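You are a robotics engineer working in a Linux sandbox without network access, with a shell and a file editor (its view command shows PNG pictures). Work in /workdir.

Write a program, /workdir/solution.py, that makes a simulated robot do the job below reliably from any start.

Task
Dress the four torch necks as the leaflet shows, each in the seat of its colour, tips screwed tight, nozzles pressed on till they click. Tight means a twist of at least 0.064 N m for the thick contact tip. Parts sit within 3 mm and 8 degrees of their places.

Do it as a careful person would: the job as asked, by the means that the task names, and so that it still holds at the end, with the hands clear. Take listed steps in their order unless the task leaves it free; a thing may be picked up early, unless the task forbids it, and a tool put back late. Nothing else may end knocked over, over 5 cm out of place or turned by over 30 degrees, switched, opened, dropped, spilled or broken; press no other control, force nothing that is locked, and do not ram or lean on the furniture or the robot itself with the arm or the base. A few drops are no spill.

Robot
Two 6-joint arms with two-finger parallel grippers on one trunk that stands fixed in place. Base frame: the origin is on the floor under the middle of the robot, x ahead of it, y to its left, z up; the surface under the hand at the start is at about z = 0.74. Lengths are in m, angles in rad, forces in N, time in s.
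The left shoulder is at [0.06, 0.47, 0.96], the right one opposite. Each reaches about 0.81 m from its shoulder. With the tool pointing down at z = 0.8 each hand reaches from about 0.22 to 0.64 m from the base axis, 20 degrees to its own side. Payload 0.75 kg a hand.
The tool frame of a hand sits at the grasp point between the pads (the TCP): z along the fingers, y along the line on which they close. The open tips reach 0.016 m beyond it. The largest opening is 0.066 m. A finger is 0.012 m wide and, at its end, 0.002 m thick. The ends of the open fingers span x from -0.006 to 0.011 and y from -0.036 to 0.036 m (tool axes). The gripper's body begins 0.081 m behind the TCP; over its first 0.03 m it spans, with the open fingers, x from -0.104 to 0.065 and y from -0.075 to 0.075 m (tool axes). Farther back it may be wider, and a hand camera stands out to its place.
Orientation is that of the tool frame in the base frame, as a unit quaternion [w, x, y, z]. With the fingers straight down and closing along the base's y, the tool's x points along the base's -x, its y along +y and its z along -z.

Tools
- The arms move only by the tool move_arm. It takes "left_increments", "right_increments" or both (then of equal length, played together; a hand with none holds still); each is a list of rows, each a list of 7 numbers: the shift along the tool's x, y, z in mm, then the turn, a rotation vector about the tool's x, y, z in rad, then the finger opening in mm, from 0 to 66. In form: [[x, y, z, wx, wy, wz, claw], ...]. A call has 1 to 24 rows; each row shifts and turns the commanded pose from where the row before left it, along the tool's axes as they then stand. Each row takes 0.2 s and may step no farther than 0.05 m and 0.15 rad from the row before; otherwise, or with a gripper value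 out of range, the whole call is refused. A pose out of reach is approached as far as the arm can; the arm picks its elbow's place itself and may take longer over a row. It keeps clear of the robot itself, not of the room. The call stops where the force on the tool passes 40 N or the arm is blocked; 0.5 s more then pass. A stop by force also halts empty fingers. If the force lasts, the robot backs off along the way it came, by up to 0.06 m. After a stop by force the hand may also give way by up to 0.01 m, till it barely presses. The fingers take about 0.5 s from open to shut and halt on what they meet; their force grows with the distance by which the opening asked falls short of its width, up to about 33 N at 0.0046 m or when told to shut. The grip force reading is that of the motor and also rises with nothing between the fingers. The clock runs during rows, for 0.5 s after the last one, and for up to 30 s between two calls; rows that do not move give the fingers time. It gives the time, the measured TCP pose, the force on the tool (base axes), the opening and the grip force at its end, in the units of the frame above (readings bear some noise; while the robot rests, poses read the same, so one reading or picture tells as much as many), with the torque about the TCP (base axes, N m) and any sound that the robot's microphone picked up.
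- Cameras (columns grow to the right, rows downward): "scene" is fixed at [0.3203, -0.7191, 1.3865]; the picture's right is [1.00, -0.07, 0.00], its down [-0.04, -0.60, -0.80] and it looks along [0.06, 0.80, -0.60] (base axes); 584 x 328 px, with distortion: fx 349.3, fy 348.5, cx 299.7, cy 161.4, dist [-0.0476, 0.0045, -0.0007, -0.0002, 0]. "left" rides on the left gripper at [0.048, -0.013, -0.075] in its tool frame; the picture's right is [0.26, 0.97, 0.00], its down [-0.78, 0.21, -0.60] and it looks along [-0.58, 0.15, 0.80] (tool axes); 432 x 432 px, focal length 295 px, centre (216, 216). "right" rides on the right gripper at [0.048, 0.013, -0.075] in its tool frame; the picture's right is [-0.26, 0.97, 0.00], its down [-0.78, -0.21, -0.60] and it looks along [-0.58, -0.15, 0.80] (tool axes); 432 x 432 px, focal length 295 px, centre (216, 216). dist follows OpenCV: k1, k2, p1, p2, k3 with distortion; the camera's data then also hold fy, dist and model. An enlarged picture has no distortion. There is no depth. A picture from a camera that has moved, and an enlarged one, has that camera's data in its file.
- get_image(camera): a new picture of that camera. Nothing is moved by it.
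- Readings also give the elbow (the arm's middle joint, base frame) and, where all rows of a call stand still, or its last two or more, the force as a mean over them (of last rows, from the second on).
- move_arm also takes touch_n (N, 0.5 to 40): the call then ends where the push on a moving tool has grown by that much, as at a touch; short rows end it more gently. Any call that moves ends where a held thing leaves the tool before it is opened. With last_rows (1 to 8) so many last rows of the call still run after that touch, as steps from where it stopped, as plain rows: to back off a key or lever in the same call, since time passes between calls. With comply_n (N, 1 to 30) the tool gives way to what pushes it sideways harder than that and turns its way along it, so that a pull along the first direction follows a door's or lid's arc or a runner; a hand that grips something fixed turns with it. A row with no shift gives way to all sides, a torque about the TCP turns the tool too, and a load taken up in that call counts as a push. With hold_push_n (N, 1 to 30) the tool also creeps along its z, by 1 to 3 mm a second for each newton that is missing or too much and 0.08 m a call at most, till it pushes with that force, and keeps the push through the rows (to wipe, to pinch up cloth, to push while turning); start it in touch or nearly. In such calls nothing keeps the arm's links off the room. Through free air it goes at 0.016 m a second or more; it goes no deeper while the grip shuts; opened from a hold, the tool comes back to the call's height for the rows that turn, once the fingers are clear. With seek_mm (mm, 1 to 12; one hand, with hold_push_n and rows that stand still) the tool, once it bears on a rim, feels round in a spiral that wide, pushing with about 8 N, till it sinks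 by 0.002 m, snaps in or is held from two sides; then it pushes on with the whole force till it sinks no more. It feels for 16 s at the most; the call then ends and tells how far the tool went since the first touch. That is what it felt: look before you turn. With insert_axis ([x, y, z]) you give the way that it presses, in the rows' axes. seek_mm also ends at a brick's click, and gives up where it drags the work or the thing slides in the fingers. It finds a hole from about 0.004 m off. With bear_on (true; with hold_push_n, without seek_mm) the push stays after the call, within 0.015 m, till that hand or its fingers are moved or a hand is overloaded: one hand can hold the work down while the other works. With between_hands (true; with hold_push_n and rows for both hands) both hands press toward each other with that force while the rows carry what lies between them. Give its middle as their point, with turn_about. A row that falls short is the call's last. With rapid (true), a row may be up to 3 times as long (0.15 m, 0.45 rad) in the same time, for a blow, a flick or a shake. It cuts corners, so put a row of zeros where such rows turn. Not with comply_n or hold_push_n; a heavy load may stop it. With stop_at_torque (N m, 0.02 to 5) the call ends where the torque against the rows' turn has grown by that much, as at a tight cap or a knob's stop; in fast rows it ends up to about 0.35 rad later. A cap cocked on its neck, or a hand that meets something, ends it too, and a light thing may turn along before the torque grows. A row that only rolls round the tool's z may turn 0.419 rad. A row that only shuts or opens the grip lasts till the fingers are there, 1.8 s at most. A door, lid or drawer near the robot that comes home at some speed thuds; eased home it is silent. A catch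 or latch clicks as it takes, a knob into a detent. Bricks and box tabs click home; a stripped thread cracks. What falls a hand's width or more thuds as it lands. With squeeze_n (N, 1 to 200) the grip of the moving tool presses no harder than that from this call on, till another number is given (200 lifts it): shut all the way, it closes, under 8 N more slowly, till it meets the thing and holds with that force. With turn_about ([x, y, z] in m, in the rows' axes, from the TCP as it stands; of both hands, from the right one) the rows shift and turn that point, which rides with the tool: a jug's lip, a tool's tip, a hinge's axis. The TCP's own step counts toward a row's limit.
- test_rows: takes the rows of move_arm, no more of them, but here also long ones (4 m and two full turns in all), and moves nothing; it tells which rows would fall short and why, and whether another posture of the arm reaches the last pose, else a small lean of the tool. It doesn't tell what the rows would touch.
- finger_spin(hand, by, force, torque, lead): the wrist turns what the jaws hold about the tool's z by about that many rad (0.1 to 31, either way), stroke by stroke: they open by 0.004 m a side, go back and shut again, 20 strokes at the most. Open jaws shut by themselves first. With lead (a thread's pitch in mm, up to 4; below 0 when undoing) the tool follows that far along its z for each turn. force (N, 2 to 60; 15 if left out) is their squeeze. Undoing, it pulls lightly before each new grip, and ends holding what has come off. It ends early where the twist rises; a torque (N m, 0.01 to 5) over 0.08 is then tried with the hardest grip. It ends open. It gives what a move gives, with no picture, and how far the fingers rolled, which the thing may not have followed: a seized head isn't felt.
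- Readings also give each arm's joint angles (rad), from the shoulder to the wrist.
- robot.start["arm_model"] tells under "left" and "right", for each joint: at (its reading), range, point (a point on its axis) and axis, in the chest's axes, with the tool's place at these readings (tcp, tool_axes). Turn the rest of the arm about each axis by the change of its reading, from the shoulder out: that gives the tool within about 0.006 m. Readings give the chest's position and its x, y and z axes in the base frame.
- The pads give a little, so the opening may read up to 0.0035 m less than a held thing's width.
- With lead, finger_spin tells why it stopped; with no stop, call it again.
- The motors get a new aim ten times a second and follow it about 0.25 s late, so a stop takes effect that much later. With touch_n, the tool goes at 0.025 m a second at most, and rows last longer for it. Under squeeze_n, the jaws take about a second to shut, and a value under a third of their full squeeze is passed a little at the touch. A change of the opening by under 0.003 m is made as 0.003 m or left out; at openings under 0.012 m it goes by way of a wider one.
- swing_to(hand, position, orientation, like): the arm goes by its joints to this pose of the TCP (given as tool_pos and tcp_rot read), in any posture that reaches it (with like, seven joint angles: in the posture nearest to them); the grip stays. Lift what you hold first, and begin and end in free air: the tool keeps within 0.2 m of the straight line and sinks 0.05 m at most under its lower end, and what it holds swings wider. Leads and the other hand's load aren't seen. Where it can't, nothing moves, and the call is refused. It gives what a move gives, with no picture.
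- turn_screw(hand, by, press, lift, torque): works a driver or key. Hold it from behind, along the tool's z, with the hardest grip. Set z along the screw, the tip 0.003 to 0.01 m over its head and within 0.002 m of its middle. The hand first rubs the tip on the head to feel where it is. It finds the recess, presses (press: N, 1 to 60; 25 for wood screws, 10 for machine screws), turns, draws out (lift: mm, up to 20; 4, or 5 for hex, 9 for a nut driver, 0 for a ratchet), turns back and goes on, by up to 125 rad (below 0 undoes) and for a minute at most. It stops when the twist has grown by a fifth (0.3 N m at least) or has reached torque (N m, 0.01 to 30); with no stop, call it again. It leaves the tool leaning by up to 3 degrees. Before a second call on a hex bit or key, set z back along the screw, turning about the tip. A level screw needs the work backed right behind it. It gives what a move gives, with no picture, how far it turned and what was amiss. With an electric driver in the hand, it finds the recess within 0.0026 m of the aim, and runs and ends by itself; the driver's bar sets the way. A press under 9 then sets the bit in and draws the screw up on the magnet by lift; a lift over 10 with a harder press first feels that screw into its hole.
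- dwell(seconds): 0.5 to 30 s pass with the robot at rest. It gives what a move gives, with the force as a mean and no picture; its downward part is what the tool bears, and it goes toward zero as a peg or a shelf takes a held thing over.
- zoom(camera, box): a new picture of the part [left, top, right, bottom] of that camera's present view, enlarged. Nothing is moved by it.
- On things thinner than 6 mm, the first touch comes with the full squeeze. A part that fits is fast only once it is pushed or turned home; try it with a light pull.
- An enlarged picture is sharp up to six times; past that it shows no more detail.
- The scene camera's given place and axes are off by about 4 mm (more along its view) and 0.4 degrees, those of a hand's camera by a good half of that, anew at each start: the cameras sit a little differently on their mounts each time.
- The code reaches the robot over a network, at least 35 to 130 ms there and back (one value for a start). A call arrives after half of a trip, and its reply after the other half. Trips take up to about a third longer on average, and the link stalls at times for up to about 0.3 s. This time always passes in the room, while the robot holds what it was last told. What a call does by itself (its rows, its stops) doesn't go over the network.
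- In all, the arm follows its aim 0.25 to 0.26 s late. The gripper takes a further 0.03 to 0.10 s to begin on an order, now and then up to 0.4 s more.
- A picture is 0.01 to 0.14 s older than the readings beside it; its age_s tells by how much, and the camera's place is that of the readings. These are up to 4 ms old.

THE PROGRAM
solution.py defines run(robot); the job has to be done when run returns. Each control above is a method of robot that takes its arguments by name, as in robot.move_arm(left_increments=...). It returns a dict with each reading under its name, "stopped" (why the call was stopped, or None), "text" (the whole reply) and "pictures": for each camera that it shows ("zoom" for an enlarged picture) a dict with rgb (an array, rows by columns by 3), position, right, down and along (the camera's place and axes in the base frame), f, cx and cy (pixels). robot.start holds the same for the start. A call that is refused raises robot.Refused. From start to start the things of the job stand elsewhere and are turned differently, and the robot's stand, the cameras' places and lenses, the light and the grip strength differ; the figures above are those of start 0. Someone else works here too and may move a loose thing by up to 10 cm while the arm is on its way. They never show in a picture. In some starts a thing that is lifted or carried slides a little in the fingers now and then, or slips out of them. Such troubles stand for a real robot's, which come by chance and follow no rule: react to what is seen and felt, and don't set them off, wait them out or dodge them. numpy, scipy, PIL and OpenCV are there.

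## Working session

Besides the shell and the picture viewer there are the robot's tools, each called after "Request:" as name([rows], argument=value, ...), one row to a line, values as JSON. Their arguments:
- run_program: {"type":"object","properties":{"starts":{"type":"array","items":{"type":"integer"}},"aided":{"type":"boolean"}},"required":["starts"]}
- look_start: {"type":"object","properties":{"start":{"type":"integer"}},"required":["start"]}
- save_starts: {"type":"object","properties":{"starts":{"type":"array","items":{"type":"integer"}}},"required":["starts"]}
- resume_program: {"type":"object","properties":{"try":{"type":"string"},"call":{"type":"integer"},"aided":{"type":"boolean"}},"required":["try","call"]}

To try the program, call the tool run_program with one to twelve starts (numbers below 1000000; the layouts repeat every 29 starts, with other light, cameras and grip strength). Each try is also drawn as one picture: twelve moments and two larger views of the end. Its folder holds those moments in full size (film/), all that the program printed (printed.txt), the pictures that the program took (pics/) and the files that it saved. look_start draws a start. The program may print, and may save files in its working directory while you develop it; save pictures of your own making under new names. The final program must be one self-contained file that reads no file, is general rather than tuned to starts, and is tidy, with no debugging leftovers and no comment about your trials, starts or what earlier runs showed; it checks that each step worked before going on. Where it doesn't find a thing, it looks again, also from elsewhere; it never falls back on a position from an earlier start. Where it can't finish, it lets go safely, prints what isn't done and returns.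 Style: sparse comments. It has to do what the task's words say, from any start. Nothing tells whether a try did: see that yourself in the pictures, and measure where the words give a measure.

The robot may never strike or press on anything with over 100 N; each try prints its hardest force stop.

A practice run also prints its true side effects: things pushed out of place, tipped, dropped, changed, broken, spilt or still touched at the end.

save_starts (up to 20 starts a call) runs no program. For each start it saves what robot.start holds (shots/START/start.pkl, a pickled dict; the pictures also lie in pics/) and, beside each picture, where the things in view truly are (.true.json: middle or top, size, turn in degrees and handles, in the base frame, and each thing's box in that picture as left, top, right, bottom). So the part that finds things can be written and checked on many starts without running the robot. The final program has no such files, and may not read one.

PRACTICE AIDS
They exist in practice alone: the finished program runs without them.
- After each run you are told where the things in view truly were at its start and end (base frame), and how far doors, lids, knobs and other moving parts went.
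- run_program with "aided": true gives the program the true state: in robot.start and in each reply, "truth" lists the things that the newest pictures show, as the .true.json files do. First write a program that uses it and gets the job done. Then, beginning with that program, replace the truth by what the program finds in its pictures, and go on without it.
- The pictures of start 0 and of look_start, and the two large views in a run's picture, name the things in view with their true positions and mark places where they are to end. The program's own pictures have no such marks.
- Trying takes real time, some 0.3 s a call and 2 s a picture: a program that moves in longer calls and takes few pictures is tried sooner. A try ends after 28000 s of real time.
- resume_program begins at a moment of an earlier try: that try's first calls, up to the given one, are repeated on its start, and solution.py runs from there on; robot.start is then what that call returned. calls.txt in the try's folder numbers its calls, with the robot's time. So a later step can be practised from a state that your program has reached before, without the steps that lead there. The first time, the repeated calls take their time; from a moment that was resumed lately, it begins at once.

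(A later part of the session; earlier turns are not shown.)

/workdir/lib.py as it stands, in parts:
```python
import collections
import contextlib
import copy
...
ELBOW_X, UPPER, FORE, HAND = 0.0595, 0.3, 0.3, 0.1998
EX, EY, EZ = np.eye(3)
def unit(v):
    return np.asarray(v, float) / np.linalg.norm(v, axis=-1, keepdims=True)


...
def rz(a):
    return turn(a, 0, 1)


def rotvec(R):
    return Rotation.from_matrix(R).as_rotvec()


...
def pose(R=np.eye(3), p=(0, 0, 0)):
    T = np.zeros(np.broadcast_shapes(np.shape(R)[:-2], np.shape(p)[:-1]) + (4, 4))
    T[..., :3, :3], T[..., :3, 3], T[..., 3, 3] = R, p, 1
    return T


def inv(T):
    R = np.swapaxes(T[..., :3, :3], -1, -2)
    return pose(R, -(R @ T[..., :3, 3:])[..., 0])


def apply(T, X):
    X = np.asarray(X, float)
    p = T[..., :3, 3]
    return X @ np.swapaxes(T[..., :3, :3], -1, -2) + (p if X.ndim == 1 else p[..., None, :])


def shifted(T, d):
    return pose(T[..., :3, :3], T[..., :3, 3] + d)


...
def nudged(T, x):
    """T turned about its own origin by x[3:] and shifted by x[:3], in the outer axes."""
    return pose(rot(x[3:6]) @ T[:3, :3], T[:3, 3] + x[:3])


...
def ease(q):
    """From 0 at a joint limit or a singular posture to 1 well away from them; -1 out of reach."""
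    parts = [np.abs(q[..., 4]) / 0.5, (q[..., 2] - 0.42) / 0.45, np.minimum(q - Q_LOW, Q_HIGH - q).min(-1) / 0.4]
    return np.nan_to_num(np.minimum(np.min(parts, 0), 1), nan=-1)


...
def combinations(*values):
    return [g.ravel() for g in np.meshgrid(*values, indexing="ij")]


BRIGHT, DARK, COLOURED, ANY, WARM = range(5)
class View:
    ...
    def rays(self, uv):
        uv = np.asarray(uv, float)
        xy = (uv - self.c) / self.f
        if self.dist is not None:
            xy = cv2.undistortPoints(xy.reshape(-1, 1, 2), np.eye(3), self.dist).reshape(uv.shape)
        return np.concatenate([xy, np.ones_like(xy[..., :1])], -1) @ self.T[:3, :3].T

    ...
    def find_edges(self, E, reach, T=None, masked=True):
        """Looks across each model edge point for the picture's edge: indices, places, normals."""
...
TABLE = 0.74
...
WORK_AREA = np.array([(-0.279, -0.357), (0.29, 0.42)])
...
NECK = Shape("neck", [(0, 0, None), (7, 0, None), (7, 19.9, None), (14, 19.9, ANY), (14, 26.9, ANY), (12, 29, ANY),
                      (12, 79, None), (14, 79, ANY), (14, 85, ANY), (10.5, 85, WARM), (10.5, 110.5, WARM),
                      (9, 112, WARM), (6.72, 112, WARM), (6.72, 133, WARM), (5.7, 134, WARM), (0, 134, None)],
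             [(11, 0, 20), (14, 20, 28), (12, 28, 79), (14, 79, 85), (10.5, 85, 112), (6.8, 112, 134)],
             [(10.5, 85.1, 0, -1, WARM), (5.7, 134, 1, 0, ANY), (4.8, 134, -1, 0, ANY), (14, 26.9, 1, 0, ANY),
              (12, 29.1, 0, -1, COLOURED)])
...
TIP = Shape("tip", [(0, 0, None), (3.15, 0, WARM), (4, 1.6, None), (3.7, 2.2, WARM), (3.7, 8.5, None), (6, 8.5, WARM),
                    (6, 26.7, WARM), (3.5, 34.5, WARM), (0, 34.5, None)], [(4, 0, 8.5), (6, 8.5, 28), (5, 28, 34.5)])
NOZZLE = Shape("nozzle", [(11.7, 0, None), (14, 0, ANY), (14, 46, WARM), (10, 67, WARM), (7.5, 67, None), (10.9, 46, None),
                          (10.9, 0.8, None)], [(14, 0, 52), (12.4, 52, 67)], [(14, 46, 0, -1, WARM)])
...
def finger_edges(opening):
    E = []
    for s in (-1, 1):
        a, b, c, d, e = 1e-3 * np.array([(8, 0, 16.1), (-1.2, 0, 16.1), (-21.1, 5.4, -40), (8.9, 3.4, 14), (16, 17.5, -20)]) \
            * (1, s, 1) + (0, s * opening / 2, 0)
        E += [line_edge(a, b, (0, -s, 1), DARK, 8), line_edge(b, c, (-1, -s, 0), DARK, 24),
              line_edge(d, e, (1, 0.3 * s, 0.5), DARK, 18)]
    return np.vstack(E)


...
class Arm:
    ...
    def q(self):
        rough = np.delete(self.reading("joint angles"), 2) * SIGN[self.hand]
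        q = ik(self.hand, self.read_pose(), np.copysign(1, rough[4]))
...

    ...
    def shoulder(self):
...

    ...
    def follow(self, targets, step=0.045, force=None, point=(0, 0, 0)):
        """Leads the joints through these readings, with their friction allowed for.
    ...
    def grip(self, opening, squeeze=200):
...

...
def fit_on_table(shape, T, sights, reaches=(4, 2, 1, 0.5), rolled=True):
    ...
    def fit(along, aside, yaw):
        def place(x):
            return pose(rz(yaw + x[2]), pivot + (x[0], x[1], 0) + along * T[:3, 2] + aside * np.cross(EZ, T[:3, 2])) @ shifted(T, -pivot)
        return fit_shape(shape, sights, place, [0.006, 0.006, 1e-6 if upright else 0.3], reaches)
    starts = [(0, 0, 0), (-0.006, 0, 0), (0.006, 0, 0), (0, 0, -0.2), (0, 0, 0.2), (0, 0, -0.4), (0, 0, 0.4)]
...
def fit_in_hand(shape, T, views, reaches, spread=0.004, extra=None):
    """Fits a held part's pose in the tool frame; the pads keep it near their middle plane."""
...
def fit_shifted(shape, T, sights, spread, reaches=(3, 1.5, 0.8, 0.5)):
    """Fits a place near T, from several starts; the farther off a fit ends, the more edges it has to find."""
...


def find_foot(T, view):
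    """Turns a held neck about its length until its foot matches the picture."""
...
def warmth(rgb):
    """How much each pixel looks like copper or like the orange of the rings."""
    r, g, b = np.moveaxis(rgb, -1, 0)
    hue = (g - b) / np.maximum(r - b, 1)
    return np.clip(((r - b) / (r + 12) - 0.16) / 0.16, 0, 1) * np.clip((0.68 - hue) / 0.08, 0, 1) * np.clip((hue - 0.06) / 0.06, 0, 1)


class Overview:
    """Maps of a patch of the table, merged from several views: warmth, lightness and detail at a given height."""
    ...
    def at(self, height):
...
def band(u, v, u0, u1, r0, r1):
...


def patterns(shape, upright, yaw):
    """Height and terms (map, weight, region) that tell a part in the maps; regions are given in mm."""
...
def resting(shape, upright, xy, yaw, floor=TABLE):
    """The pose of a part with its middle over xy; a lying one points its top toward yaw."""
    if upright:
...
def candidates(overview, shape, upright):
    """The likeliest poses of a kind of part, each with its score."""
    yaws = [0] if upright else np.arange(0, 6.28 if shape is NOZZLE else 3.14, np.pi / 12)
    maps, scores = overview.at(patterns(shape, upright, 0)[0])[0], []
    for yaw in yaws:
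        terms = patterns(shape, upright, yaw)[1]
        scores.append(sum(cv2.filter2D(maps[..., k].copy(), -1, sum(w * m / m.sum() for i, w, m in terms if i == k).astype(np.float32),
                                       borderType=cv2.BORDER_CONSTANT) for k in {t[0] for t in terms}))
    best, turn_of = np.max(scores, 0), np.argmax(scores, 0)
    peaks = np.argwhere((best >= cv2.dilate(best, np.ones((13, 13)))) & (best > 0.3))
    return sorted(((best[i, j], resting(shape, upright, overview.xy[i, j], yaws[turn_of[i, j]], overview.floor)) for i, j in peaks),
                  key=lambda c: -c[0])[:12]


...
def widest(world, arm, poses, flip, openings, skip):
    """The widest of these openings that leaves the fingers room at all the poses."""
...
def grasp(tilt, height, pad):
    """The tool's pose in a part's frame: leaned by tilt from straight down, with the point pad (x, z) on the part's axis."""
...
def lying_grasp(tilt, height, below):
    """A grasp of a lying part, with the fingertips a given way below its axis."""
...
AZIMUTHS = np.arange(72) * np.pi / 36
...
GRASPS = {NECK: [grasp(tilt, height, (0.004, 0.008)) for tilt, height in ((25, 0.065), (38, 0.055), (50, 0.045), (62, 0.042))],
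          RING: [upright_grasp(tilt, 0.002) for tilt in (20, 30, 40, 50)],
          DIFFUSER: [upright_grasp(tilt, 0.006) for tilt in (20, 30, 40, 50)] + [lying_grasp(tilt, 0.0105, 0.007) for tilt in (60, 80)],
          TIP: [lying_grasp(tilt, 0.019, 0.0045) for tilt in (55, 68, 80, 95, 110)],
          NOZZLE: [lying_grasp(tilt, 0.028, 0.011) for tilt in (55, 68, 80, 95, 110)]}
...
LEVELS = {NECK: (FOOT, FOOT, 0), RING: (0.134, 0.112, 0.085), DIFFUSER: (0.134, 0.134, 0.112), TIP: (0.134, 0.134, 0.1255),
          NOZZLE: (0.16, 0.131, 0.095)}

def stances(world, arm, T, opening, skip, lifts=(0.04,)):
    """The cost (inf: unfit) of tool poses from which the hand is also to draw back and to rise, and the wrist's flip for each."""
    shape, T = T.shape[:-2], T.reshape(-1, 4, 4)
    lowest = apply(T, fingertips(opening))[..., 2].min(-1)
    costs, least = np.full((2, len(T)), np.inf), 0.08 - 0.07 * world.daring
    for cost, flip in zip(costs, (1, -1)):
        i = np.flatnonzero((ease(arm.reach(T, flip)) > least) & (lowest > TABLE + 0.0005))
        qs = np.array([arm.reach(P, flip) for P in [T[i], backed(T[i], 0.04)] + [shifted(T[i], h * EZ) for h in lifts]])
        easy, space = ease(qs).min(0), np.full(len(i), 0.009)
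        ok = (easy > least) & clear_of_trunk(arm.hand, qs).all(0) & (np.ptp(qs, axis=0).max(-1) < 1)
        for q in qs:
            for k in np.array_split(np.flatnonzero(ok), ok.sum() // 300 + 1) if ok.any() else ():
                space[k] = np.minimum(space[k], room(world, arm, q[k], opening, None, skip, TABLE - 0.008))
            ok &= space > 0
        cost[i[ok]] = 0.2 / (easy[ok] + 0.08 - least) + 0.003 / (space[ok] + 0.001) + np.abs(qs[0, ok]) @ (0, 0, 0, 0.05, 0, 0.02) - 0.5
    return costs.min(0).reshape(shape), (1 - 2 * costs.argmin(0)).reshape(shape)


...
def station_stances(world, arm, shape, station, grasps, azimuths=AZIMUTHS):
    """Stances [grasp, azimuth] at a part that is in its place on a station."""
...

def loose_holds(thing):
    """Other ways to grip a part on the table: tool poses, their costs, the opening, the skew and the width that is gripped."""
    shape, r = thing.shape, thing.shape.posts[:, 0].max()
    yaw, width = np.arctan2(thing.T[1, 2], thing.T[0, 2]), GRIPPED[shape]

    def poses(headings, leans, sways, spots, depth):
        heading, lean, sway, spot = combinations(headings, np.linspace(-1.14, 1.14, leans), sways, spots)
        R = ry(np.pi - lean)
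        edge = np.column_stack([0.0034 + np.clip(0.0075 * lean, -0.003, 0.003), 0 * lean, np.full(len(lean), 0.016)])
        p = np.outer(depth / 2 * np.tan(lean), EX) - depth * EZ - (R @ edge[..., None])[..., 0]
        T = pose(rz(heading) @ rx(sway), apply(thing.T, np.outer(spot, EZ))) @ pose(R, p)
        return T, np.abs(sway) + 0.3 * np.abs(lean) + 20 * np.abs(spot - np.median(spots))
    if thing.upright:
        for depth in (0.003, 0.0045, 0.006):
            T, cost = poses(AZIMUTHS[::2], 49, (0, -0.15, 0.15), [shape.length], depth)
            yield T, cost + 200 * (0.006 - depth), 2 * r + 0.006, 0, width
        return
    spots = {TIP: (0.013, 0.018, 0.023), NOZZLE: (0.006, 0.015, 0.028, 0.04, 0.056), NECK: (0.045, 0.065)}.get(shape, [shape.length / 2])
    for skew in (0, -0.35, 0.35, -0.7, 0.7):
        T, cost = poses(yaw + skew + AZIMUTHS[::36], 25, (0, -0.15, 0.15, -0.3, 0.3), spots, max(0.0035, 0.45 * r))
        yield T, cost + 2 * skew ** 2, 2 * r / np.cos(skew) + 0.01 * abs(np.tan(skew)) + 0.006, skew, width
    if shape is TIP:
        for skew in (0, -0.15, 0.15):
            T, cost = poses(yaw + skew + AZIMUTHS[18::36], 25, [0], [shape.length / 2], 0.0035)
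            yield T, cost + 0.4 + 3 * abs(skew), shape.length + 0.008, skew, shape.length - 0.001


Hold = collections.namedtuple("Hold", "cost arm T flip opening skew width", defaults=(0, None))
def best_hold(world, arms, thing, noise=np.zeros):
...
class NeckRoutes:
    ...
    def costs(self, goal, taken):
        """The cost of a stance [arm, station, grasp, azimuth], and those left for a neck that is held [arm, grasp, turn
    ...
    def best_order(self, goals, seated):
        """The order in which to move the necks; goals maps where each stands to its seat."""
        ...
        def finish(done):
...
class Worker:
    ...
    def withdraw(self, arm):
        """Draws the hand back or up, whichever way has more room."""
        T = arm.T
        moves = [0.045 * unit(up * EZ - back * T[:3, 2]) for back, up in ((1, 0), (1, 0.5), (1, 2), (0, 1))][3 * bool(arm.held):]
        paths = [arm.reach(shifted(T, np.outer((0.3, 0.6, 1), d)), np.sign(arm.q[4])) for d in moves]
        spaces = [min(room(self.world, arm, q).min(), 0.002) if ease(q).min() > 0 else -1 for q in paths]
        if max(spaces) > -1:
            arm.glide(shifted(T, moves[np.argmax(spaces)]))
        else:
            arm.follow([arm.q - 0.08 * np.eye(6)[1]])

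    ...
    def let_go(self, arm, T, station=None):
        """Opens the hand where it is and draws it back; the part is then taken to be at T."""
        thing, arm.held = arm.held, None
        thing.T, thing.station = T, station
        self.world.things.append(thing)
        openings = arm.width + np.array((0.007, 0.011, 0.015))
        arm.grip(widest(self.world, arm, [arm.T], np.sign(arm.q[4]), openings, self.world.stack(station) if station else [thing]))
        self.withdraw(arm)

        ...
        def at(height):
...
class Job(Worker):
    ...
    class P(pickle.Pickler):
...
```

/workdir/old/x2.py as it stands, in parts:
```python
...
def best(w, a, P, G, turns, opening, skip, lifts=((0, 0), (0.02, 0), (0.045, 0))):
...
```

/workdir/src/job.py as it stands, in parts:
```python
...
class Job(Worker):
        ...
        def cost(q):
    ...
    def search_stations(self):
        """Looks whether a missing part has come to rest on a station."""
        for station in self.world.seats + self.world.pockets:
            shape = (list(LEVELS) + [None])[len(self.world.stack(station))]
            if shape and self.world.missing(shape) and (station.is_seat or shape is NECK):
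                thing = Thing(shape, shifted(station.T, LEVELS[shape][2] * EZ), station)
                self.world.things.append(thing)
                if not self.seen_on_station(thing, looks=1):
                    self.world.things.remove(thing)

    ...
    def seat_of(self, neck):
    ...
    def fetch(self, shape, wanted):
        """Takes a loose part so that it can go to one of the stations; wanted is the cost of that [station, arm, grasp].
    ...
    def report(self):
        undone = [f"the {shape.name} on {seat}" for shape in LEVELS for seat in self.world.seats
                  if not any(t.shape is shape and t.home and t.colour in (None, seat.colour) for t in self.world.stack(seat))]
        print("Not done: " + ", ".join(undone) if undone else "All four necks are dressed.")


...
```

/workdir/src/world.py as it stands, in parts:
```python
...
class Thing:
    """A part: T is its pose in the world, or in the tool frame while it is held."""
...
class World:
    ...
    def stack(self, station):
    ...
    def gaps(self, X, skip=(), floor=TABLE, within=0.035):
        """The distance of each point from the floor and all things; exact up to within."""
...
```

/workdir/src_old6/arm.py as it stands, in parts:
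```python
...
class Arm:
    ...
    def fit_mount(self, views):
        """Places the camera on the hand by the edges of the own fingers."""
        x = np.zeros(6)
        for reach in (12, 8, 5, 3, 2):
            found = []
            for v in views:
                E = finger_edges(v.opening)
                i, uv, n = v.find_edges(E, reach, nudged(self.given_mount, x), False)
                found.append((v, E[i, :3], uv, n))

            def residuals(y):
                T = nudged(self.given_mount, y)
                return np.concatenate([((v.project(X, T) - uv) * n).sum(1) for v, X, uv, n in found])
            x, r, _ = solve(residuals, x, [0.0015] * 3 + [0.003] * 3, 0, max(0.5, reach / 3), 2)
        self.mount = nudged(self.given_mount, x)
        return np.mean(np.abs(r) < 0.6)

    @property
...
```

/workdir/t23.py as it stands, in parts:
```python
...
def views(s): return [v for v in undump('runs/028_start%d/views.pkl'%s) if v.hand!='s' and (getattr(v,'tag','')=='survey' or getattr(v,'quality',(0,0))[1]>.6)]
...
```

```bash
cd /workdir && rm -rf src_old8 && cp -r src src_old8 && awk 'length>120 {print FILENAME":"FNR": "$0}' src/{kin,view,shapes,world,arm,bench,parts,find,plan,skills,job}.py
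```

```text
src/kin.py:135:     q1 = np.arctan2(np.hypot(w[..., 0], w[..., 1]), w[..., 2]) - np.arctan2(FORE * np.sin(bend), a + FORE * np.cos(bend)) - lean
src/kin.py:137:     return np.stack([q0, q1, q2, np.arctan2(flip * W[..., 1, 2], flip * W[..., 0, 2]), flip * np.arccos(np.clip(W[..., 2, 2], -1, 1)),
src/view.py:78:         return inside & (self.blocked[np.clip(v, 0, self.h - 1).astype(int), np.clip(u, 0, self.w - 1).astype(int)] == 0)
src/shapes.py:111: NOZZLE = Shape("nozzle", [(11.7, 0, None), (14, 0, ANY), (14, 46, WARM), (10, 67, WARM), (7.5, 67, None), (10.9, 46, None),
src/shapes.py:116: FINGER = 1e-3 * np.array([(16, -1.6, 8.4, 0, 2.2), (-20, -14, 17, 3.4, 18.5), (-38, -25, 27, 5.2, 27), (-52, -29, 30, 6.5, 28),
src/shapes.py:127:     return np.array([(x, side * (opening / 2 + y), z) for z, x0, x1, y0, y1 in sections for x in (x0, x1) for y in (y0, y1)])
src/shapes.py:137:         a, b, c, d, e = 1e-3 * np.array([(8, 0, 16.1), (-1.2, 0, 16.1), (-21.1, 5.4, -40), (8.9, 3.4, 14), (16, 17.5, -20)]) \
src/world.py:113:                     d[i] = np.minimum(d[i], t.shape.distance((P[i] - t.T[:3, 3]) @ t.T[:3, :3]) + 0.007 * self.daring * (t.station is None))
src/arm.py:77:         """The readings at which the tool is truly at T. Without flip, the wrist stays as near as it can to where it is."""
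src/arm.py:123:                 found = [(v, E, *v.find_edges(E, reach, nudged(self.given_mount, x), False)) for v, E in zip(views, edges)]
src/arm.py:141:         rows = np.column_stack([1e3 * steps[:, :3, 3], rotvec(steps[:, :3, :3]), np.full(len(steps), self.claw)]).tolist()
src/arm.py:144:             self.clicks += any(line.startswith("heard") and ("snap" in line or "click" in line) for line in reply["text"].splitlines())
src/arm.py:207:         """Lowers a point of the tool through mouth by the shoulder alone, so that the other joints' friction adds no error."""
src/bench.py:8:     label = ((b - r) / top > 0.25) | (((r - g) / top > 0.4) & ((g - b) / top < 0.12)) | ((g - np.maximum(r, b)) / top > 0.18)
src/parts.py:47:             return pose(rz(yaw + x[2]), pivot + (x[0], x[1], 0) + along * T[:3, 2] + aside * np.cross(EZ, T[:3, 2])) @ shifted(T, -pivot)
src/find.py:8:         keys, looks = sift.detectAndCompute(np.clip(v.rgb.mean(2), 0, 255).astype(np.uint8), np.uint8(far & (v.blocked == 0)))
src/find.py:13:             pairs = [(a.queryIdx, a.trainIdx) for a, b in cv2.BFMatcher().knnMatch(looks, other_looks, 2) if a.distance < 0.75 * b.distance]
src/find.py:19:                 points += list(X[(size > 0.15) & (np.abs(n @ gap) < 0.002 * size) & (X[:, 2] > TABLE + 0.015) & (X[:, 0] > 0.1)])
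src/find.py:55:     return np.clip(((r - b) / (r + 12) - 0.16) / 0.16, 0, 1) * np.clip((0.68 - hue) / 0.08, 0, 1) * np.clip((hue - 0.06) / 0.06, 0, 1)
src/find.py:93:     x, y = np.meshgrid(*[1e3 * Overview.CELL * np.arange(-n, n + 1) for n in [int((shape.length / 2 + 0.02) / Overview.CELL)] * 2],
src/find.py:99:         return 0.019, [(1, 0.9, (r > 7.5) & (r < 10)), (1, -0.5, r < 6.3), (1, -0.4, (r > 11.3) & (r < 13.5)), (0, -1, r < 11)]
src/find.py:103:         return 0.006, [(0, 1, band(u, v, -16, 16, 4.5, 4.5)), (0, -1.5, band(u, v, -23, 23, 12, 12) & ~band(u, v, -19, 19, 8, 8))]
src/find.py:109:     return shape.radius, [(2, 0.9, band(u, v, -half, half, radius, radius)), (0, -1, band(u, v, -half, half, radius, radius)),
src/find.py:128:         scores.append(sum(cv2.filter2D(maps[..., k].copy(), -1, sum(w * m / m.sum() for i, w, m in terms if i == k).astype(np.float32),
src/find.py:132:     return sorted(((best[i, j], resting(shape, upright, overview.xy[i, j], yaws[turn_of[i, j]], overview.floor)) for i, j in peaks),
src/plan.py:9:         P, keep = np.vstack([P, apply(held.T, held.shape.shell)]), np.concatenate([keep, np.zeros(len(held.shape.shell))])
src/plan.py:12:     return np.minimum((world.gaps(apply(T, P), skip, floor) - keep).min(-1), world.gaps(forearm, skip, within=0.08).min(-1) - 0.05)
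src/plan.py:27:     return sorted(lifted + [p for p in drawn if ease(p) > 0.1 and np.abs(p - q).max() < 1], key=lambda p: np.abs(p - q).sum())
src/plan.py:68:     distance, slant, side, spin, flip = combinations(distances, slants, np.arange(0, 6.28, 0.4), np.arange(0, 6.28, 0.4), (1, -1))
src/plan.py:77:     """The tool's pose in a part's frame: leaned by tilt from straight down, with the point pad (x, z) on the part's axis."""
src/plan.py:96: GRASPS = {NECK: [grasp(tilt, height, (0.004, 0.008)) for tilt, height in ((25, 0.065), (38, 0.055), (50, 0.045), (62, 0.042))],
src/plan.py:98:           DIFFUSER: [upright_grasp(tilt, 0.006) for tilt in (20, 30, 40, 50)] + [lying_grasp(tilt, 0.0105, 0.007) for tilt in (60, 80)],
src/plan.py:102: # Heights of a part's lower end above the neck's: where it is just clear, where it starts to fit closely, where it rests.
src/plan.py:103: LEVELS = {NECK: (FOOT, FOOT, 0), RING: (0.134, 0.112, 0.085), DIFFUSER: (0.134, 0.134, 0.112), TIP: (0.134, 0.134, 0.1255),
src/plan.py:108:     """The cost (inf: unfit) of tool poses from which the hand is also to draw back and to rise, and the wrist's flip for each."""
src/plan.py:121:         cost[i[ok]] = 0.2 / (easy[ok] + 0.08 - least) + 0.003 / (space[ok] + 0.001) + np.abs(qs[0, ok]) @ (0, 0, 0, 0.05, 0, 0.02) - 0.5
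src/plan.py:146:     """Other ways to grip a part on the table: tool poses, their costs, the opening, the skew and the width that is gripped."""
src/plan.py:162:     spots = {TIP: (0.013, 0.018, 0.023), NOZZLE: (0.006, 0.015, 0.028, 0.04, 0.056), NECK: (0.045, 0.065)}.get(shape, [shape.length / 2])
src/plan.py:189:     side, tilt, roll, spot = combinations(AZIMUTHS[::3], (0.15, 0.3, 0.45, 0.6, 0.72, 0.82, 0.92, 1.1), AZIMUTHS[::6], spots)
src/plan.py:213:         cost, reach = best_hold(world, arms, thing).cost, min(np.linalg.norm(thing.middle - arm.shoulder) for arm in arms)
src/plan.py:229:                     options += [(Hold(cost[k] + extra[k] + later(tuple(d)), arm, T[k], flip[k], 0), end) for end, d in zip(ends[free], steps)]
src/plan.py:235:     xy = np.column_stack(combinations(*(np.arange(a + 0.045, b - 0.045, 0.02) for a, b in WORK_AREA.T + ((0.02, 0), (0, 0)))))
src/plan.py:238:     strain = sum(np.abs(np.linalg.norm(xy - arm.shoulder[:2], axis=1) - 0.42) for arm in arms) - 3 * np.minimum(spare, 0.02)
src/plan.py:244:     """The tool's pose in the frame of the resting part. Where it leans farther than lean, it is righted and the part tips down."""
src/plan.py:254:     """A smooth run of azimuths, clockwise, through which the hand can turn a contact tip: its worth, the run and the wrist's flip.
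src/plan.py:281:             costs.append([[station_stances(scene, arm, NECK, s, GRASPS[NECK])[0] for s in self.stations] for arm in arms])
src/plan.py:308:                 cost = min((stance[:, self.stations.index(start)].min(-1) + held.mean(-1)).min(), 99) + 99 * (goals[start] in taken)
src/skills.py:50:         moves = [0.045 * unit(up * EZ - back * T[:3, 2]) for back, up in ((1, 0), (1, 0.5), (1, 2), (0, 1))][3 * bool(arm.held):]
src/skills.py:59:         """Takes the camera to a viewpoint with room, the steepest unless a cost is given; tells whether there was one."""
src/skills.py:85:             return np.abs(rays @ thing.T[:3, 2]) + (1 - rays[:, 2]) * (not thing.upright) + 2 * blocked + known + 0.1 * np.abs(q - arm.q).max(1)
src/skills.py:104:             T, share, _ = fit_shifted(shape, thing.T, sights, [0.003, 0.003, 0.002], (6, 4, 2, 1, 0.5)[2 * (shape is not NECK):])
src/skills.py:176:             T, share, _ = fit_in_hand(NECK, find_foot(thing.T, close), [views[0], close], (1.5, 0.8, 0.5, 0.4), 0.001, foot_edges)
src/skills.py:186:         arm.grip(widest(self.world, arm, [arm.T], np.sign(arm.q[4]), openings, self.world.stack(station) if station else [thing]))
src/skills.py:190:         """A resting pose for the held part from which it is easily taken, the tool's pose for letting go and the wrist's flip."""
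src/skills.py:334:         """Finds how high a part sits on what is below it; gives its pose in these views, or None if they do not show it."""
src/skills.py:340:         spread, reaches = ([0.001, 1e-6], (3, 1.5, 0.8, 0.5)) if station.is_seat else ([0.003, 0.003], (6, 4, 2, 1, 0.5))
src/skills.py:352:         thing.home = thing.proud < 0.002 and shape is not TIP and (shape is not NOZZLE or thing.clicked or thing.proud < 0.001)
src/skills.py:373:         costs, flips = np.array([stances(self.world, arm, T, opening, [thing], (-thing.proud,)) for arm in self.arms]).swapaxes(0, 1)
src/skills.py:383:         """Turns a contact tip down stroke by stroke, and on past its seat with the hardest grip, which slips well above 0.064 N m."""
src/skills.py:397:             arm.follow(arm.reach(at(np.linspace(start, end, int(abs(end - start) / 0.12) + 2)[1:]), flip), point=point, **options)
src/job.py:5: CORNERS = [(-0.2, 0.36), (0, 0.35), (0.18, 0.3), (0.08, 0.14), (-0.08, 0.15), (-0.22, 0.12), (-0.22, -0.1), (-0.07, -0.05),
src/job.py:54:             return 0.15 * np.abs(q - arm.q).max(1) + 0.5 * np.maximum(np.abs(q[:, 3]) - 1.8, 0) - np.minimum(novelty, 1 if early else 1.8)
src/job.py:134:             later.things += [Thing(shape, shifted(s.T, LEVELS[shape][2] * EZ), s) for s in self.world.seats for shape in kinds]
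src/job.py:158:             costs, flips = np.array([station_stances(self.world, arm, NECK, s, [inv(neck.T)]) for s in routes.stations])[:, :, 0].swapaxes(0, 1)
src/job.py:168:                 return self.fetch(NECK, [np.minimum(routes.costs(self.seat_of(neck), taken)[1].mean(-1) / 5, 5)]) is not None
src/job.py:176:         start = (begun or routes.best_order({s: self.seat_of(t) for s, t in left.items()}, [s for s in taken if s not in left])[1])[0]
src/job.py:181:         costs, flips = np.array([station_stances(self.world, arm, NECK, start, GRASPS[NECK]) for arm in self.arms]).swapaxes(0, 1)
src/job.py:188:         """Takes a loose part so that it can go to one of the stations; wanted is the cost of that [station, arm, grasp].
src/job.py:222:             costs, flips = np.array([station_stances(self.world, arm, shape, s, [inv(arm.held.T)]) for s in seats])[:, :, 0].swapaxes(0, 1)
src/job.py:235:             wanted = [[station_stances(self.world, a, shape, s, GRASPS[shape], AZIMUTHS[::2])[0].min(-1) for a in self.arms] for s in seats]
src/job.py:252:         """Repeats a step, which handles parts of one kind, till there is nothing left to it; starts afresh after each setback."""
src/job.py:302:                   if not any(t.shape is shape and t.home and t.colour in (None, seat.colour) for t in self.world.stack(seat))]
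```

```bash
cd /workdir && cat > tidy1.py <<'EOF'
def sub(name, *pairs):
    p = f'src/{name}.py'; s = open(p).read()
    for a, b in pairs:
        assert s.count(a) == 1, (name, a, s.count(a))
        s = s.replace(a, b)
    open(p, 'w').write(s)

sub('kin',
('import collections\n', '''"""Dresses four torch necks: seats them by colour, then fits rings, diffusers, contact tips and nozzles.

Each arm is calibrated against the rail with its own camera. Parts are found and checked by fitting their outlines
to the pictures, and every move is planned against a model of the bench.
"""
import collections
'''),
('''    q1 = np.arctan2(np.hypot(w[..., 0], w[..., 1]), w[..., 2]) - np.arctan2(FORE * np.sin(bend), a + FORE * np.cos(bend)) - lean
''', '''    to_wrist = np.arctan2(np.hypot(w[..., 0], w[..., 1]), w[..., 2])
    q1 = to_wrist - np.arctan2(FORE * np.sin(bend), a + FORE * np.cos(bend)) - lean
'''),
('''    return np.stack([q0, q1, q2, np.arctan2(flip * W[..., 1, 2], flip * W[..., 0, 2]), flip * np.arccos(np.clip(W[..., 2, 2], -1, 1)),
                     np.arctan2(flip * W[..., 2, 1], -flip * W[..., 2, 0])], -1)
''', '''    q3 = np.arctan2(flip * W[..., 1, 2], flip * W[..., 0, 2])
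    q4 = flip * np.arccos(np.clip(W[..., 2, 2], -1, 1))
    q5 = np.arctan2(flip * W[..., 2, 1], -flip * W[..., 2, 0])
    return np.stack([q0, q1, q2, q3, q4, q5], -1)
'''))

sub('view',
('''        return inside & (self.blocked[np.clip(v, 0, self.h - 1).astype(int), np.clip(u, 0, self.w - 1).astype(int)] == 0)
''', '''        rows, columns = np.clip(v, 0, self.h - 1).astype(int), np.clip(u, 0, self.w - 1).astype(int)
        return inside & (self.blocked[rows, columns] == 0)
'''))

sub('shapes',
('''(10, 67, WARM), (7.5, 67, None), (10.9, 46, None),
                          (10.9, 0.8, None)], [(14, 0, 52), (12.4, 52, 67)], [(14, 46, 0, -1, WARM)])
''', '''(10, 67, WARM), (7.5, 67, None),
                          (10.9, 46, None), (10.9, 0.8, None)], [(14, 0, 52), (12.4, 52, 67)], [(14, 46, 0, -1, WARM)])
'''),
('''(-38, -25, 27, 5.2, 27), (-52, -29, 30, 6.5, 28),
                          (-70, -21, 21, 7, 28)])
''', '''(-38, -25, 27, 5.2, 27),
                          (-52, -29, 30, 6.5, 28), (-70, -21, 21, 7, 28)])
'''),
('''    return np.array([(x, side * (opening / 2 + y), z) for z, x0, x1, y0, y1 in sections for x in (x0, x1) for y in (y0, y1)])
''', '''    return np.array([(x, side * (opening / 2 + y), z)
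                     for z, x0, x1, y0, y1 in sections for x in (x0, x1) for y in (y0, y1)])
'''),
('''    E = []
    for s in (-1, 1):
        a, b, c, d, e = 1e-3 * np.array([(8, 0, 16.1), (-1.2, 0, 16.1), (-21.1, 5.4, -40), (8.9, 3.4, 14), (16, 17.5, -20)]) \\
            * (1, s, 1) + (0, s * opening / 2, 0)
''', '''    E, ends = [], 1e-3 * np.array([(8, 0, 16.1), (-1.2, 0, 16.1), (-21.1, 5.4, -40), (8.9, 3.4, 14), (16, 17.5, -20)])
    for s in (-1, 1):
        a, b, c, d, e = ends * (1, s, 1) + (0, s * opening / 2, 0)
'''))

sub('world',
('''                    d[i] = np.minimum(d[i], t.shape.distance((P[i] - t.T[:3, 3]) @ t.T[:3, :3]) + 0.007 * self.daring * (t.station is None))
''', '''                    give = 0.007 * self.daring * (t.station is None)
                    d[i] = np.minimum(d[i], t.shape.distance((P[i] - t.T[:3, 3]) @ t.T[:3, :3]) + give)
'''))

sub('arm',
('"""The readings at which the tool is truly at T. Without flip, the wrist stays as near as it can to where it is."""',
 '"""The readings at which the tool is truly at T. Without flip, the wrist stays near its present posture."""'),
('''                found = [(v, E, *v.find_edges(E, reach, nudged(self.given_mount, x), False)) for v, E in zip(views, edges)]
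''', '''                mount = nudged(self.given_mount, x)
                found = [(v, E, *v.find_edges(E, reach, mount, False)) for v, E in zip(views, edges)]
'''),
('''        rows = np.column_stack([1e3 * steps[:, :3, 3], rotvec(steps[:, :3, :3]), np.full(len(steps), self.claw)]).tolist()
''', '''        claws = np.full(len(steps), self.claw)
        rows = np.column_stack([1e3 * steps[:, :3, 3], rotvec(steps[:, :3, :3]), claws]).tolist()
'''),
('''            self.clicks += any(line.startswith("heard") and ("snap" in line or "click" in line) for line in reply["text"].splitlines())
''', '''            sounds = [line for line in reply["text"].splitlines() if line.startswith("heard")]
            self.clicks += any("snap" in sound or "click" in sound for sound in sounds)
'''),
('"""Lowers a point of the tool through mouth by the shoulder alone, so that the other joints\' friction adds no error."""',
 '"""Lowers a point of the tool through mouth by the shoulder alone, so that no other joint can add an error."""'))

sub('bench',
('''    label = ((b - r) / top > 0.25) | (((r - g) / top > 0.4) & ((g - b) / top < 0.12)) | ((g - np.maximum(r, b)) / top > 0.18)
''', '''    red = ((r - g) / top > 0.4) & ((g - b) / top < 0.12)
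    label = red | ((b - r) / top > 0.25) | ((g - np.maximum(r, b)) / top > 0.18)
'''))

sub('parts',
('''        def place(x):
            return pose(rz(yaw + x[2]), pivot + (x[0], x[1], 0) + along * T[:3, 2] + aside * np.cross(EZ, T[:3, 2])) @ shifted(T, -pivot)
''', '''        start = pivot + along * T[:3, 2] + aside * np.cross(EZ, T[:3, 2])

        def place(x):
            return pose(rz(yaw + x[2]), start + (x[0], x[1], 0)) @ shifted(T, -pivot)
'''))

sub('find',
('''        keys, looks = sift.detectAndCompute(np.clip(v.rgb.mean(2), 0, 255).astype(np.uint8), np.uint8(far & (v.blocked == 0)))
''', '''        grey = np.clip(v.rgb.mean(2), 0, 255).astype(np.uint8)
        keys, looks = sift.detectAndCompute(grey, np.uint8(far & (v.blocked == 0)))
'''),
('''            pairs = [(a.queryIdx, a.trainIdx) for a, b in cv2.BFMatcher().knnMatch(looks, other_looks, 2) if a.distance < 0.75 * b.distance]
''', '''            matches = cv2.BFMatcher().knnMatch(looks, other_looks, 2)
            pairs = [(a.queryIdx, a.trainIdx) for a, b in matches if a.distance < 0.75 * b.distance]
'''),
('''                points += list(X[(size > 0.15) & (np.abs(n @ gap) < 0.002 * size) & (X[:, 2] > TABLE + 0.015) & (X[:, 0] > 0.1)])
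''', '''                meet = (size > 0.15) & (np.abs(n @ gap) < 0.002 * size)
                points += list(X[meet & (X[:, 2] > TABLE + 0.015) & (X[:, 0] > 0.1)])
'''),
('''    hue = (g - b) / np.maximum(r - b, 1)
    return np.clip(((r - b) / (r + 12) - 0.16) / 0.16, 0, 1) * np.clip((0.68 - hue) / 0.08, 0, 1) * np.clip((hue - 0.06) / 0.06, 0, 1)
''', '''    hue, strength = (g - b) / np.maximum(r - b, 1), np.clip(((r - b) / (r + 12) - 0.16) / 0.16, 0, 1)
    return strength * np.clip((0.68 - hue) / 0.08, 0, 1) * np.clip((hue - 0.06) / 0.06, 0, 1)
'''),
('''    x, y = np.meshgrid(*[1e3 * Overview.CELL * np.arange(-n, n + 1) for n in [int((shape.length / 2 + 0.02) / Overview.CELL)] * 2],
                       indexing="ij")
''', '''    n = int((shape.length / 2 + 0.02) / Overview.CELL)
    x, y = 1e3 * Overview.CELL * np.mgrid[-n:n + 1, -n:n + 1]
'''),
('''(1, -0.5, r < 6.3), (1, -0.4, (r > 11.3) & (r < 13.5)), (0, -1, r < 11)]
''', '''(1, -0.5, r < 6.3), (1, -0.4, (r > 11.3) & (r < 13.5)),
                       (0, -1, r < 11)]
'''),
('''[(0, 1, band(u, v, -16, 16, 4.5, 4.5)), (0, -1.5, band(''', '''[(0, 1, band(u, v, -16, 16, 4.5, 4.5)),
                       (0, -1.5, band('''),
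('''    return shape.radius, [(2, 0.9, band(u, v, -half, half, radius, radius)), (0, -1, band(u, v, -half, half, radius, radius)),
                          (2, -0.9, band(u, v, -half - 12, half + 12, radius + 12, radius + 12)
                           & ~band(u, v, -half - 6, half + 6, radius + 6, radius + 6))]
''', '''    body, near, far = (band(u, v, -half - d, half + d, radius + d, radius + d) for d in (0, 6, 12))
    return shape.radius, [(2, 0.9, body), (0, -1, body), (2, -0.9, far & ~near)]
'''),
('''        terms = patterns(shape, upright, yaw)[1]
        scores.append(sum(cv2.filter2D(maps[..., k].copy(), -1, sum(w * m / m.sum() for i, w, m in terms if i == k).astype(np.float32),
                                       borderType=cv2.BORDER_CONSTANT) for k in {t[0] for t in terms}))
''', '''        kernels = collections.defaultdict(float)
        for k, weight, region in patterns(shape, upright, yaw)[1]:
            kernels[k] += weight * region / region.sum()
        scores.append(sum(cv2.filter2D(maps[..., k].copy(), -1, np.float32(kernel), borderType=cv2.BORDER_CONSTANT)
                          for k, kernel in kernels.items()))
'''),
('''    return sorted(((best[i, j], resting(shape, upright, overview.xy[i, j], yaws[turn_of[i, j]], overview.floor)) for i, j in peaks),
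                  key=lambda c: -c[0])[:12]
''', '''    return [(best[k], resting(shape, upright, overview.xy[k], yaws[turn_of[k]], overview.floor))
            for k in sorted(map(tuple, peaks), key=lambda k: -best[k])[:12]]
'''))

sub('plan',
('''        P, keep = np.vstack([P, apply(held.T, held.shape.shell)]), np.concatenate([keep, np.zeros(len(held.shape.shell))])
''', '''        P, keep = np.vstack([P, apply(held.T, held.shape.shell)]), np.pad(keep, (0, len(held.shape.shell)))
'''),
('''    return np.minimum((world.gaps(apply(T, P), skip, floor) - keep).min(-1), world.gaps(forearm, skip, within=0.08).min(-1) - 0.05)
''', '''    return np.minimum((world.gaps(apply(T, P), skip, floor) - keep).min(-1),
                      world.gaps(forearm, skip, within=0.08).min(-1) - 0.05)
'''),
('''    return sorted(lifted + [p for p in drawn if ease(p) > 0.1 and np.abs(p - q).max() < 1], key=lambda p: np.abs(p - q).sum())
''', '''    drawn = [p for p in drawn if ease(p) > 0.1 and np.abs(p - q).max() < 1]
    return sorted(lifted + drawn, key=lambda p: np.abs(p - q).sum())
'''),
('''    distance, slant, side, spin, flip = combinations(distances, slants, np.arange(0, 6.28, 0.4), np.arange(0, 6.28, 0.4), (1, -1))
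''', '''    turns = np.arange(0, 6.28, 0.4)
    distance, slant, side, spin, flip = combinations(distances, slants, turns, turns, (1, -1))
'''),
('"""The tool\'s pose in a part\'s frame: leaned by tilt from straight down, with the point pad (x, z) on the part\'s axis."""',
 '"""The tool\'s pose in a part\'s frame: leaned by tilt from straight down, its point pad (x, z) on the axis."""'),
('''GRASPS = {NECK: [grasp(tilt, height, (0.004, 0.008)) for tilt, height in ((25, 0.065), (38, 0.055), (50, 0.045), (62, 0.042))],
''', '''GRASPS = {NECK: [grasp(tilt, height, (0.004, 0.008))
                 for tilt, height in ((25, 0.065), (38, 0.055), (50, 0.045), (62, 0.042))],
'''),
('''for tilt in (20, 30, 40, 50)] + [lying_grasp(tilt, 0.0105, 0.007) for tilt in (60, 80)],
''', '''for tilt in (20, 30, 40, 50)]
          + [lying_grasp(tilt, 0.0105, 0.007) for tilt in (60, 80)],
'''),
("# Heights of a part's lower end above the neck's: where it is just clear, where it starts to fit closely, where it rests.",
 "# Heights of a part's lower end above the neck's: just clear of it, starting to fit closely, and at rest."),
(''' TIP: (0.134, 0.134, 0.1255),
          NOZZLE: (0.16''', '''
          TIP: (0.134, 0.134, 0.1255), NOZZLE: (0.16'''),
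('"""The cost (inf: unfit) of tool poses from which the hand is also to draw back and to rise, and the wrist\'s flip for each."""',
 '"""The cost (inf: unfit) and the wrist\'s flip for tool poses from which the hand is also to draw back and rise."""'),
('''        cost[i[ok]] = 0.2 / (easy[ok] + 0.08 - least) + 0.003 / (space[ok] + 0.001) + np.abs(qs[0, ok]) @ (0, 0, 0, 0.05, 0, 0.02) - 0.5
''', '''        twist = np.abs(qs[0, ok]) @ (0, 0, 0, 0.05, 0, 0.02)
        cost[i[ok]] = 0.2 / (easy[ok] + 0.08 - least) + 0.003 / (space[ok] + 0.001) + twist - 0.5
'''),
('"""Other ways to grip a part on the table: tool poses, their costs, the opening, the skew and the width that is gripped."""',
 '"""Other ways to grip a part on the table: tool poses, their costs, the opening, the skew and the width held."""'),
('''NECK: (0.045, 0.065)}.get(shape, [shape.length / 2])
''', '''NECK: (0.045, 0.065)}
    spots = spots.get(shape, [shape.length / 2])
'''),
('''    side, tilt, roll, spot = combinations(AZIMUTHS[::3], (0.15, 0.3, 0.45, 0.6, 0.72, 0.82, 0.92, 1.1), AZIMUTHS[::6], spots)
''', '''    tilts = 0.15, 0.3, 0.45, 0.6, 0.72, 0.82, 0.92, 1.1
    side, tilt, roll, spot = combinations(AZIMUTHS[::3], tilts, AZIMUTHS[::6], spots)
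'''),
('''        cost, reach = best_hold(world, arms, thing).cost, min(np.linalg.norm(thing.middle - arm.shoulder) for arm in arms)
''', '''        cost = best_hold(world, arms, thing).cost
        reach = min(np.linalg.norm(thing.middle - arm.shoulder) for arm in arms)
'''),
('''                    options += [(Hold(cost[k] + extra[k] + later(tuple(d)), arm, T[k], flip[k], 0), end) for end, d in zip(ends[free], steps)]
''', '''                    options += [(Hold(cost[k] + extra[k] + later(tuple(d)), arm, T[k], flip[k], 0), end)
                                for end, d in zip(ends[free], steps)]
'''),
('''    xy = np.column_stack(combinations(*(np.arange(a + 0.045, b - 0.045, 0.02) for a, b in WORK_AREA.T + ((0.02, 0), (0, 0)))))
''', '''    lo, hi = WORK_AREA + ((0.065, 0.045), (-0.045, -0.045))
    xy = np.column_stack(combinations(*(np.arange(a, b, 0.02) for a, b in zip(lo, hi))))
'''),
('''    strain = sum(np.abs(np.linalg.norm(xy - arm.shoulder[:2], axis=1) - 0.42) for arm in arms) - 3 * np.minimum(spare, 0.02)
    order = [i for i in np.argsort(strain) if spare[i] > 0]
''', '''    strain = sum(np.abs(np.linalg.norm(xy - arm.shoulder[:2], axis=1) - 0.42) for arm in arms)
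    order = [i for i in np.argsort(strain - 3 * np.minimum(spare, 0.02)) if spare[i] > 0]
'''),
('"""The tool\'s pose in the frame of the resting part. Where it leans farther than lean, it is righted and the part tips down."""',
 '"""The tool\'s pose in the frame of the resting part; beyond lean the tool is righted and the part tips down."""'),
('"""A smooth run of azimuths, clockwise, through which the hand can turn a contact tip: its worth, the run and the wrist\'s flip.',
 '"""A smooth clockwise run of azimuths through which the hand can turn a contact tip: its worth, the run, the flip.'),
('''            costs.append([[station_stances(scene, arm, NECK, s, GRASPS[NECK])[0] for s in self.stations] for arm in arms])
''', '''            costs.append([[station_stances(scene, arm, NECK, s, GRASPS[NECK])[0] for s in self.stations]
                          for arm in arms])
'''),
('''                cost = min((stance[:, self.stations.index(start)].min(-1) + held.mean(-1)).min(), 99) + 99 * (goals[start] in taken)
                later, order = finish(done | {start})
                options.append((cost + later, [start] + order))
''', '''                cost = min((stance[:, self.stations.index(start)].min(-1) + held.mean(-1)).min(), 99)
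                later, order = finish(done | {start})
                options.append((cost + 99 * (goals[start] in taken) + later, [start] + order))
'''))

sub('skills',
('''        T = arm.T
        moves = [0.045 * unit(up * EZ - back * T[:3, 2]) for back, up in ((1, 0), (1, 0.5), (1, 2), (0, 1))][3 * bool(arm.held):]
''', '''        T, ways = arm.T, [(0, 1)] if arm.held else [(1, 0), (1, 0.5), (1, 2), (0, 1)]
        moves = [0.045 * unit(up * EZ - back * T[:3, 2]) for back, up in ways]
'''),
('"""Takes the camera to a viewpoint with room, the steepest unless a cost is given; tells whether there was one."""',
 '"""Takes the camera to a free viewpoint, the steepest unless a cost is given; tells whether there was one."""'),
('''            return np.abs(rays @ thing.T[:3, 2]) + (1 - rays[:, 2]) * (not thing.upright) + 2 * blocked + known + 0.1 * np.abs(q - arm.q).max(1)
''', '''            oblique = np.abs(rays @ thing.T[:3, 2]) + (1 - rays[:, 2]) * (not thing.upright)
            return oblique + 2 * blocked + known + 0.1 * np.abs(q - arm.q).max(1)
'''),
('''            T, share, _ = fit_shifted(shape, thing.T, sights, [0.003, 0.003, 0.002], (6, 4, 2, 1, 0.5)[2 * (shape is not NECK):])
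''', '''            reaches = (6, 4, 2, 1, 0.5) if shape is NECK else (2, 1, 0.5)
            T, share, _ = fit_shifted(shape, thing.T, sights, [0.003, 0.003, 0.002], reaches)
'''),
('''            T, share, _ = fit_in_hand(NECK, find_foot(thing.T, close), [views[0], close], (1.5, 0.8, 0.5, 0.4), 0.001, foot_edges)
''', '''            T = find_foot(thing.T, close)
            T, share, _ = fit_in_hand(NECK, T, [views[0], close], (1.5, 0.8, 0.5, 0.4), 0.001, foot_edges)
'''),
('''        openings = arm.width + np.array((0.007, 0.011, 0.015))
        arm.grip(widest(self.world, arm, [arm.T], np.sign(arm.q[4]), openings, self.world.stack(station) if station else [thing]))
''', '''        openings, skip = arm.width + np.array((0.007, 0.011, 0.015)), self.world.stack(station) if station else [thing]
        arm.grip(widest(self.world, arm, [arm.T], np.sign(arm.q[4]), openings, skip))
'''),
('"""A resting pose for the held part from which it is easily taken, the tool\'s pose for letting go and the wrist\'s flip."""',
 '"""A resting pose from which the held part is easily taken again, and the tool\'s pose and flip to let go."""'),
('"""Finds how high a part sits on what is below it; gives its pose in these views, or None if they do not show it."""',
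 '"""Finds how high a part sits on what is below it; gives its pose, or None if these views do not show it."""'),
('''        spread, reaches = ([0.001, 1e-6], (3, 1.5, 0.8, 0.5)) if station.is_seat else ([0.003, 0.003], (6, 4, 2, 1, 0.5))
''', '''        spread = [0.001, 1e-6] if station.is_seat else [0.003, 0.003]
        reaches = (3, 1.5, 0.8, 0.5) if station.is_seat else (6, 4, 2, 1, 0.5)
'''),
('''        thing.home = thing.proud < 0.002 and shape is not TIP and (shape is not NOZZLE or thing.clicked or thing.proud < 0.001)
''', '''        thing.home = shape is not TIP and thing.proud < (0.001 if shape is NOZZLE and not thing.clicked else 0.002)
'''),
('''        costs, flips = np.array([stances(self.world, arm, T, opening, [thing], (-thing.proud,)) for arm in self.arms]).swapaxes(0, 1)
''', '''        costs, flips = np.stack([stances(self.world, a, T, opening, [thing], (-thing.proud,)) for a in self.arms], 1)
'''),
('''"""Turns a contact tip down stroke by stroke, and on past its seat with the hardest grip, which slips well above 0.064 N m."""''',
 '''"""Turns a contact tip down stroke by stroke; once it sits, on with the hardest grip till the fingers slip."""'''),
('''            arm.follow(arm.reach(at(np.linspace(start, end, int(abs(end - start) / 0.12) + 2)[1:]), flip), point=point, **options)
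''', '''            way = np.linspace(start, end, int(abs(end - start) / 0.12) + 2)[1:]
            arm.follow(arm.reach(at(way), flip), point=point, **options)
'''))

sub('job',
(''' (-0.22, -0.1), (-0.07, -0.05),
           (0.08, -0.08),''', ''' (-0.22, -0.1),
           (-0.07, -0.05), (0.08, -0.08),'''),
('''            return 0.15 * np.abs(q - arm.q).max(1) + 0.5 * np.maximum(np.abs(q[:, 3]) - 1.8, 0) - np.minimum(novelty, 1 if early else 1.8)
''', '''            effort = 0.15 * np.abs(q - arm.q).max(1) + 0.5 * np.maximum(np.abs(q[:, 3]) - 1.8, 0)
            return effort - np.minimum(novelty, 1 if early else 1.8)
'''),
('''            later.things += [Thing(shape, shifted(s.T, LEVELS[shape][2] * EZ), s) for s in self.world.seats for shape in kinds]
''', '''            later.things += [fitted_on(seat, shape) for seat in self.world.seats for shape in kinds]
'''),
('''                thing = Thing(shape, shifted(station.T, LEVELS[shape][2] * EZ), station)
''', '''                thing = fitted_on(station, shape)
'''),
('''            costs, flips = np.array([station_stances(self.world, arm, NECK, s, [inv(neck.T)]) for s in routes.stations])[:, :, 0].swapaxes(0, 1)
''', '''            costs, flips = putting_stances(self.world, arm, routes.stations)
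'''),
('''                return self.fetch(NECK, [np.minimum(routes.costs(self.seat_of(neck), taken)[1].mean(-1) / 5, 5)]) is not None
''', '''                self.fetch(NECK, [np.minimum(routes.costs(self.seat_of(neck), taken)[1].mean(-1) / 5, 5)])
                return True
'''),
('''        start = (begun or routes.best_order({s: self.seat_of(t) for s, t in left.items()}, [s for s in taken if s not in left])[1])[0]
''', '''        goals, seated = {s: self.seat_of(t) for s, t in left.items()}, [s for s in taken if s not in left]
        start = (begun or routes.best_order(goals, seated)[1])[0]
'''),
('''        costs, flips = np.array([station_stances(self.world, arm, NECK, start, GRASPS[NECK]) for arm in self.arms]).swapaxes(0, 1)
''', '''        costs, flips = np.stack([station_stances(self.world, arm, NECK, start, GRASPS[NECK]) for arm in self.arms], 1)
'''),
('"""Takes a loose part so that it can go to one of the stations; wanted is the cost of that [station, arm, grasp].',
 '"""Takes a loose part so that it can go to a station; wanted is the cost of that [station, arm, grasp].'),
('''            costs, flips = np.array([station_stances(self.world, arm, shape, s, [inv(arm.held.T)]) for s in seats])[:, :, 0].swapaxes(0, 1)
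''', '''            costs, flips = putting_stances(self.world, arm, seats)
'''),
('''            wanted = [[station_stances(self.world, a, shape, s, GRASPS[shape], AZIMUTHS[::2])[0].min(-1) for a in self.arms] for s in seats]
''', '''            wanted = [[station_stances(self.world, a, shape, s, GRASPS[shape], AZIMUTHS[::2])[0].min(-1)
                       for a in self.arms] for s in seats]
'''),
('"""Repeats a step, which handles parts of one kind, till there is nothing left to it; starts afresh after each setback."""',
 '"""Repeats a step for parts of one kind till there is nothing left to it; starts afresh after each setback."""'),
('''        undone = [f"the {shape.name} on {seat}" for shape in LEVELS for seat in self.world.seats
                  if not any(t.shape is shape and t.home and t.colour in (None, seat.colour) for t in self.world.stack(seat))]
''', '''        done = [(t.shape, t.station) for t in self.world.things if t.home and t.colour in (None, t.station.colour)]
        undone = [f"the {shape.name} on {seat}" for shape in LEVELS for seat in self.world.seats
                  if (shape, seat) not in done]
'''))

sub('plan',
('''def loose_holds(thing):''', '''def putting_stances(world, arm, stations):
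    """Stances [station, azimuth] for putting the held part in its place."""
    thing = arm.held
    return np.stack([station_stances(world, arm, thing.shape, s, [inv(thing.T)]) for s in stations], 1)[:, :, 0]


def loose_holds(thing):'''),
('''def stances(world, arm''', '''def fitted_on(station, shape):
    return Thing(shape, shifted(station.T, LEVELS[shape][2] * EZ), station)


def stances(world, arm'''))
EOF
python tidy1.py && awk 'length>120 {print FILENAME":"FNR": "length}' src/{kin,view,shapes,world,arm,bench,parts,find,plan,skills,job}.py; grep -n "\.home\b" src/*.py
```

```text
src/dev.py:123:    note('  confirm' if r is not None else '  UNSEEN', t, '%.2f/%d' % b[1:], 'proud', mm(t.proud, 2), 'home', t.home); overlay('confirm', t.shape, b[0], [sight(s.world, v, [t]) for v in views])
src/job.py:171:            if neck.station is self.seat_of(neck) and not neck.home:
src/job.py:234:            if thing.shape is shape and thing.station and not thing.home:
src/job.py:305:        done = [(t.shape, t.station) for t in self.world.things if t.home and t.colour in (None, t.station.colour)]
src/skills.py:153:        thing.T, thing.station, thing.home, arm.held = inv(T) @ squared, None, False, thing
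src/skills.py:356:        thing.home = shape is not TIP and thing.proud < (0.001 if shape is NOZZLE and not thing.clicked else 0.002)
src/skills.py:425:                    tip.home = True
src/world.py:26:        self.colour, self.home, self.clicked, self.proud = None, False, False, 0
```

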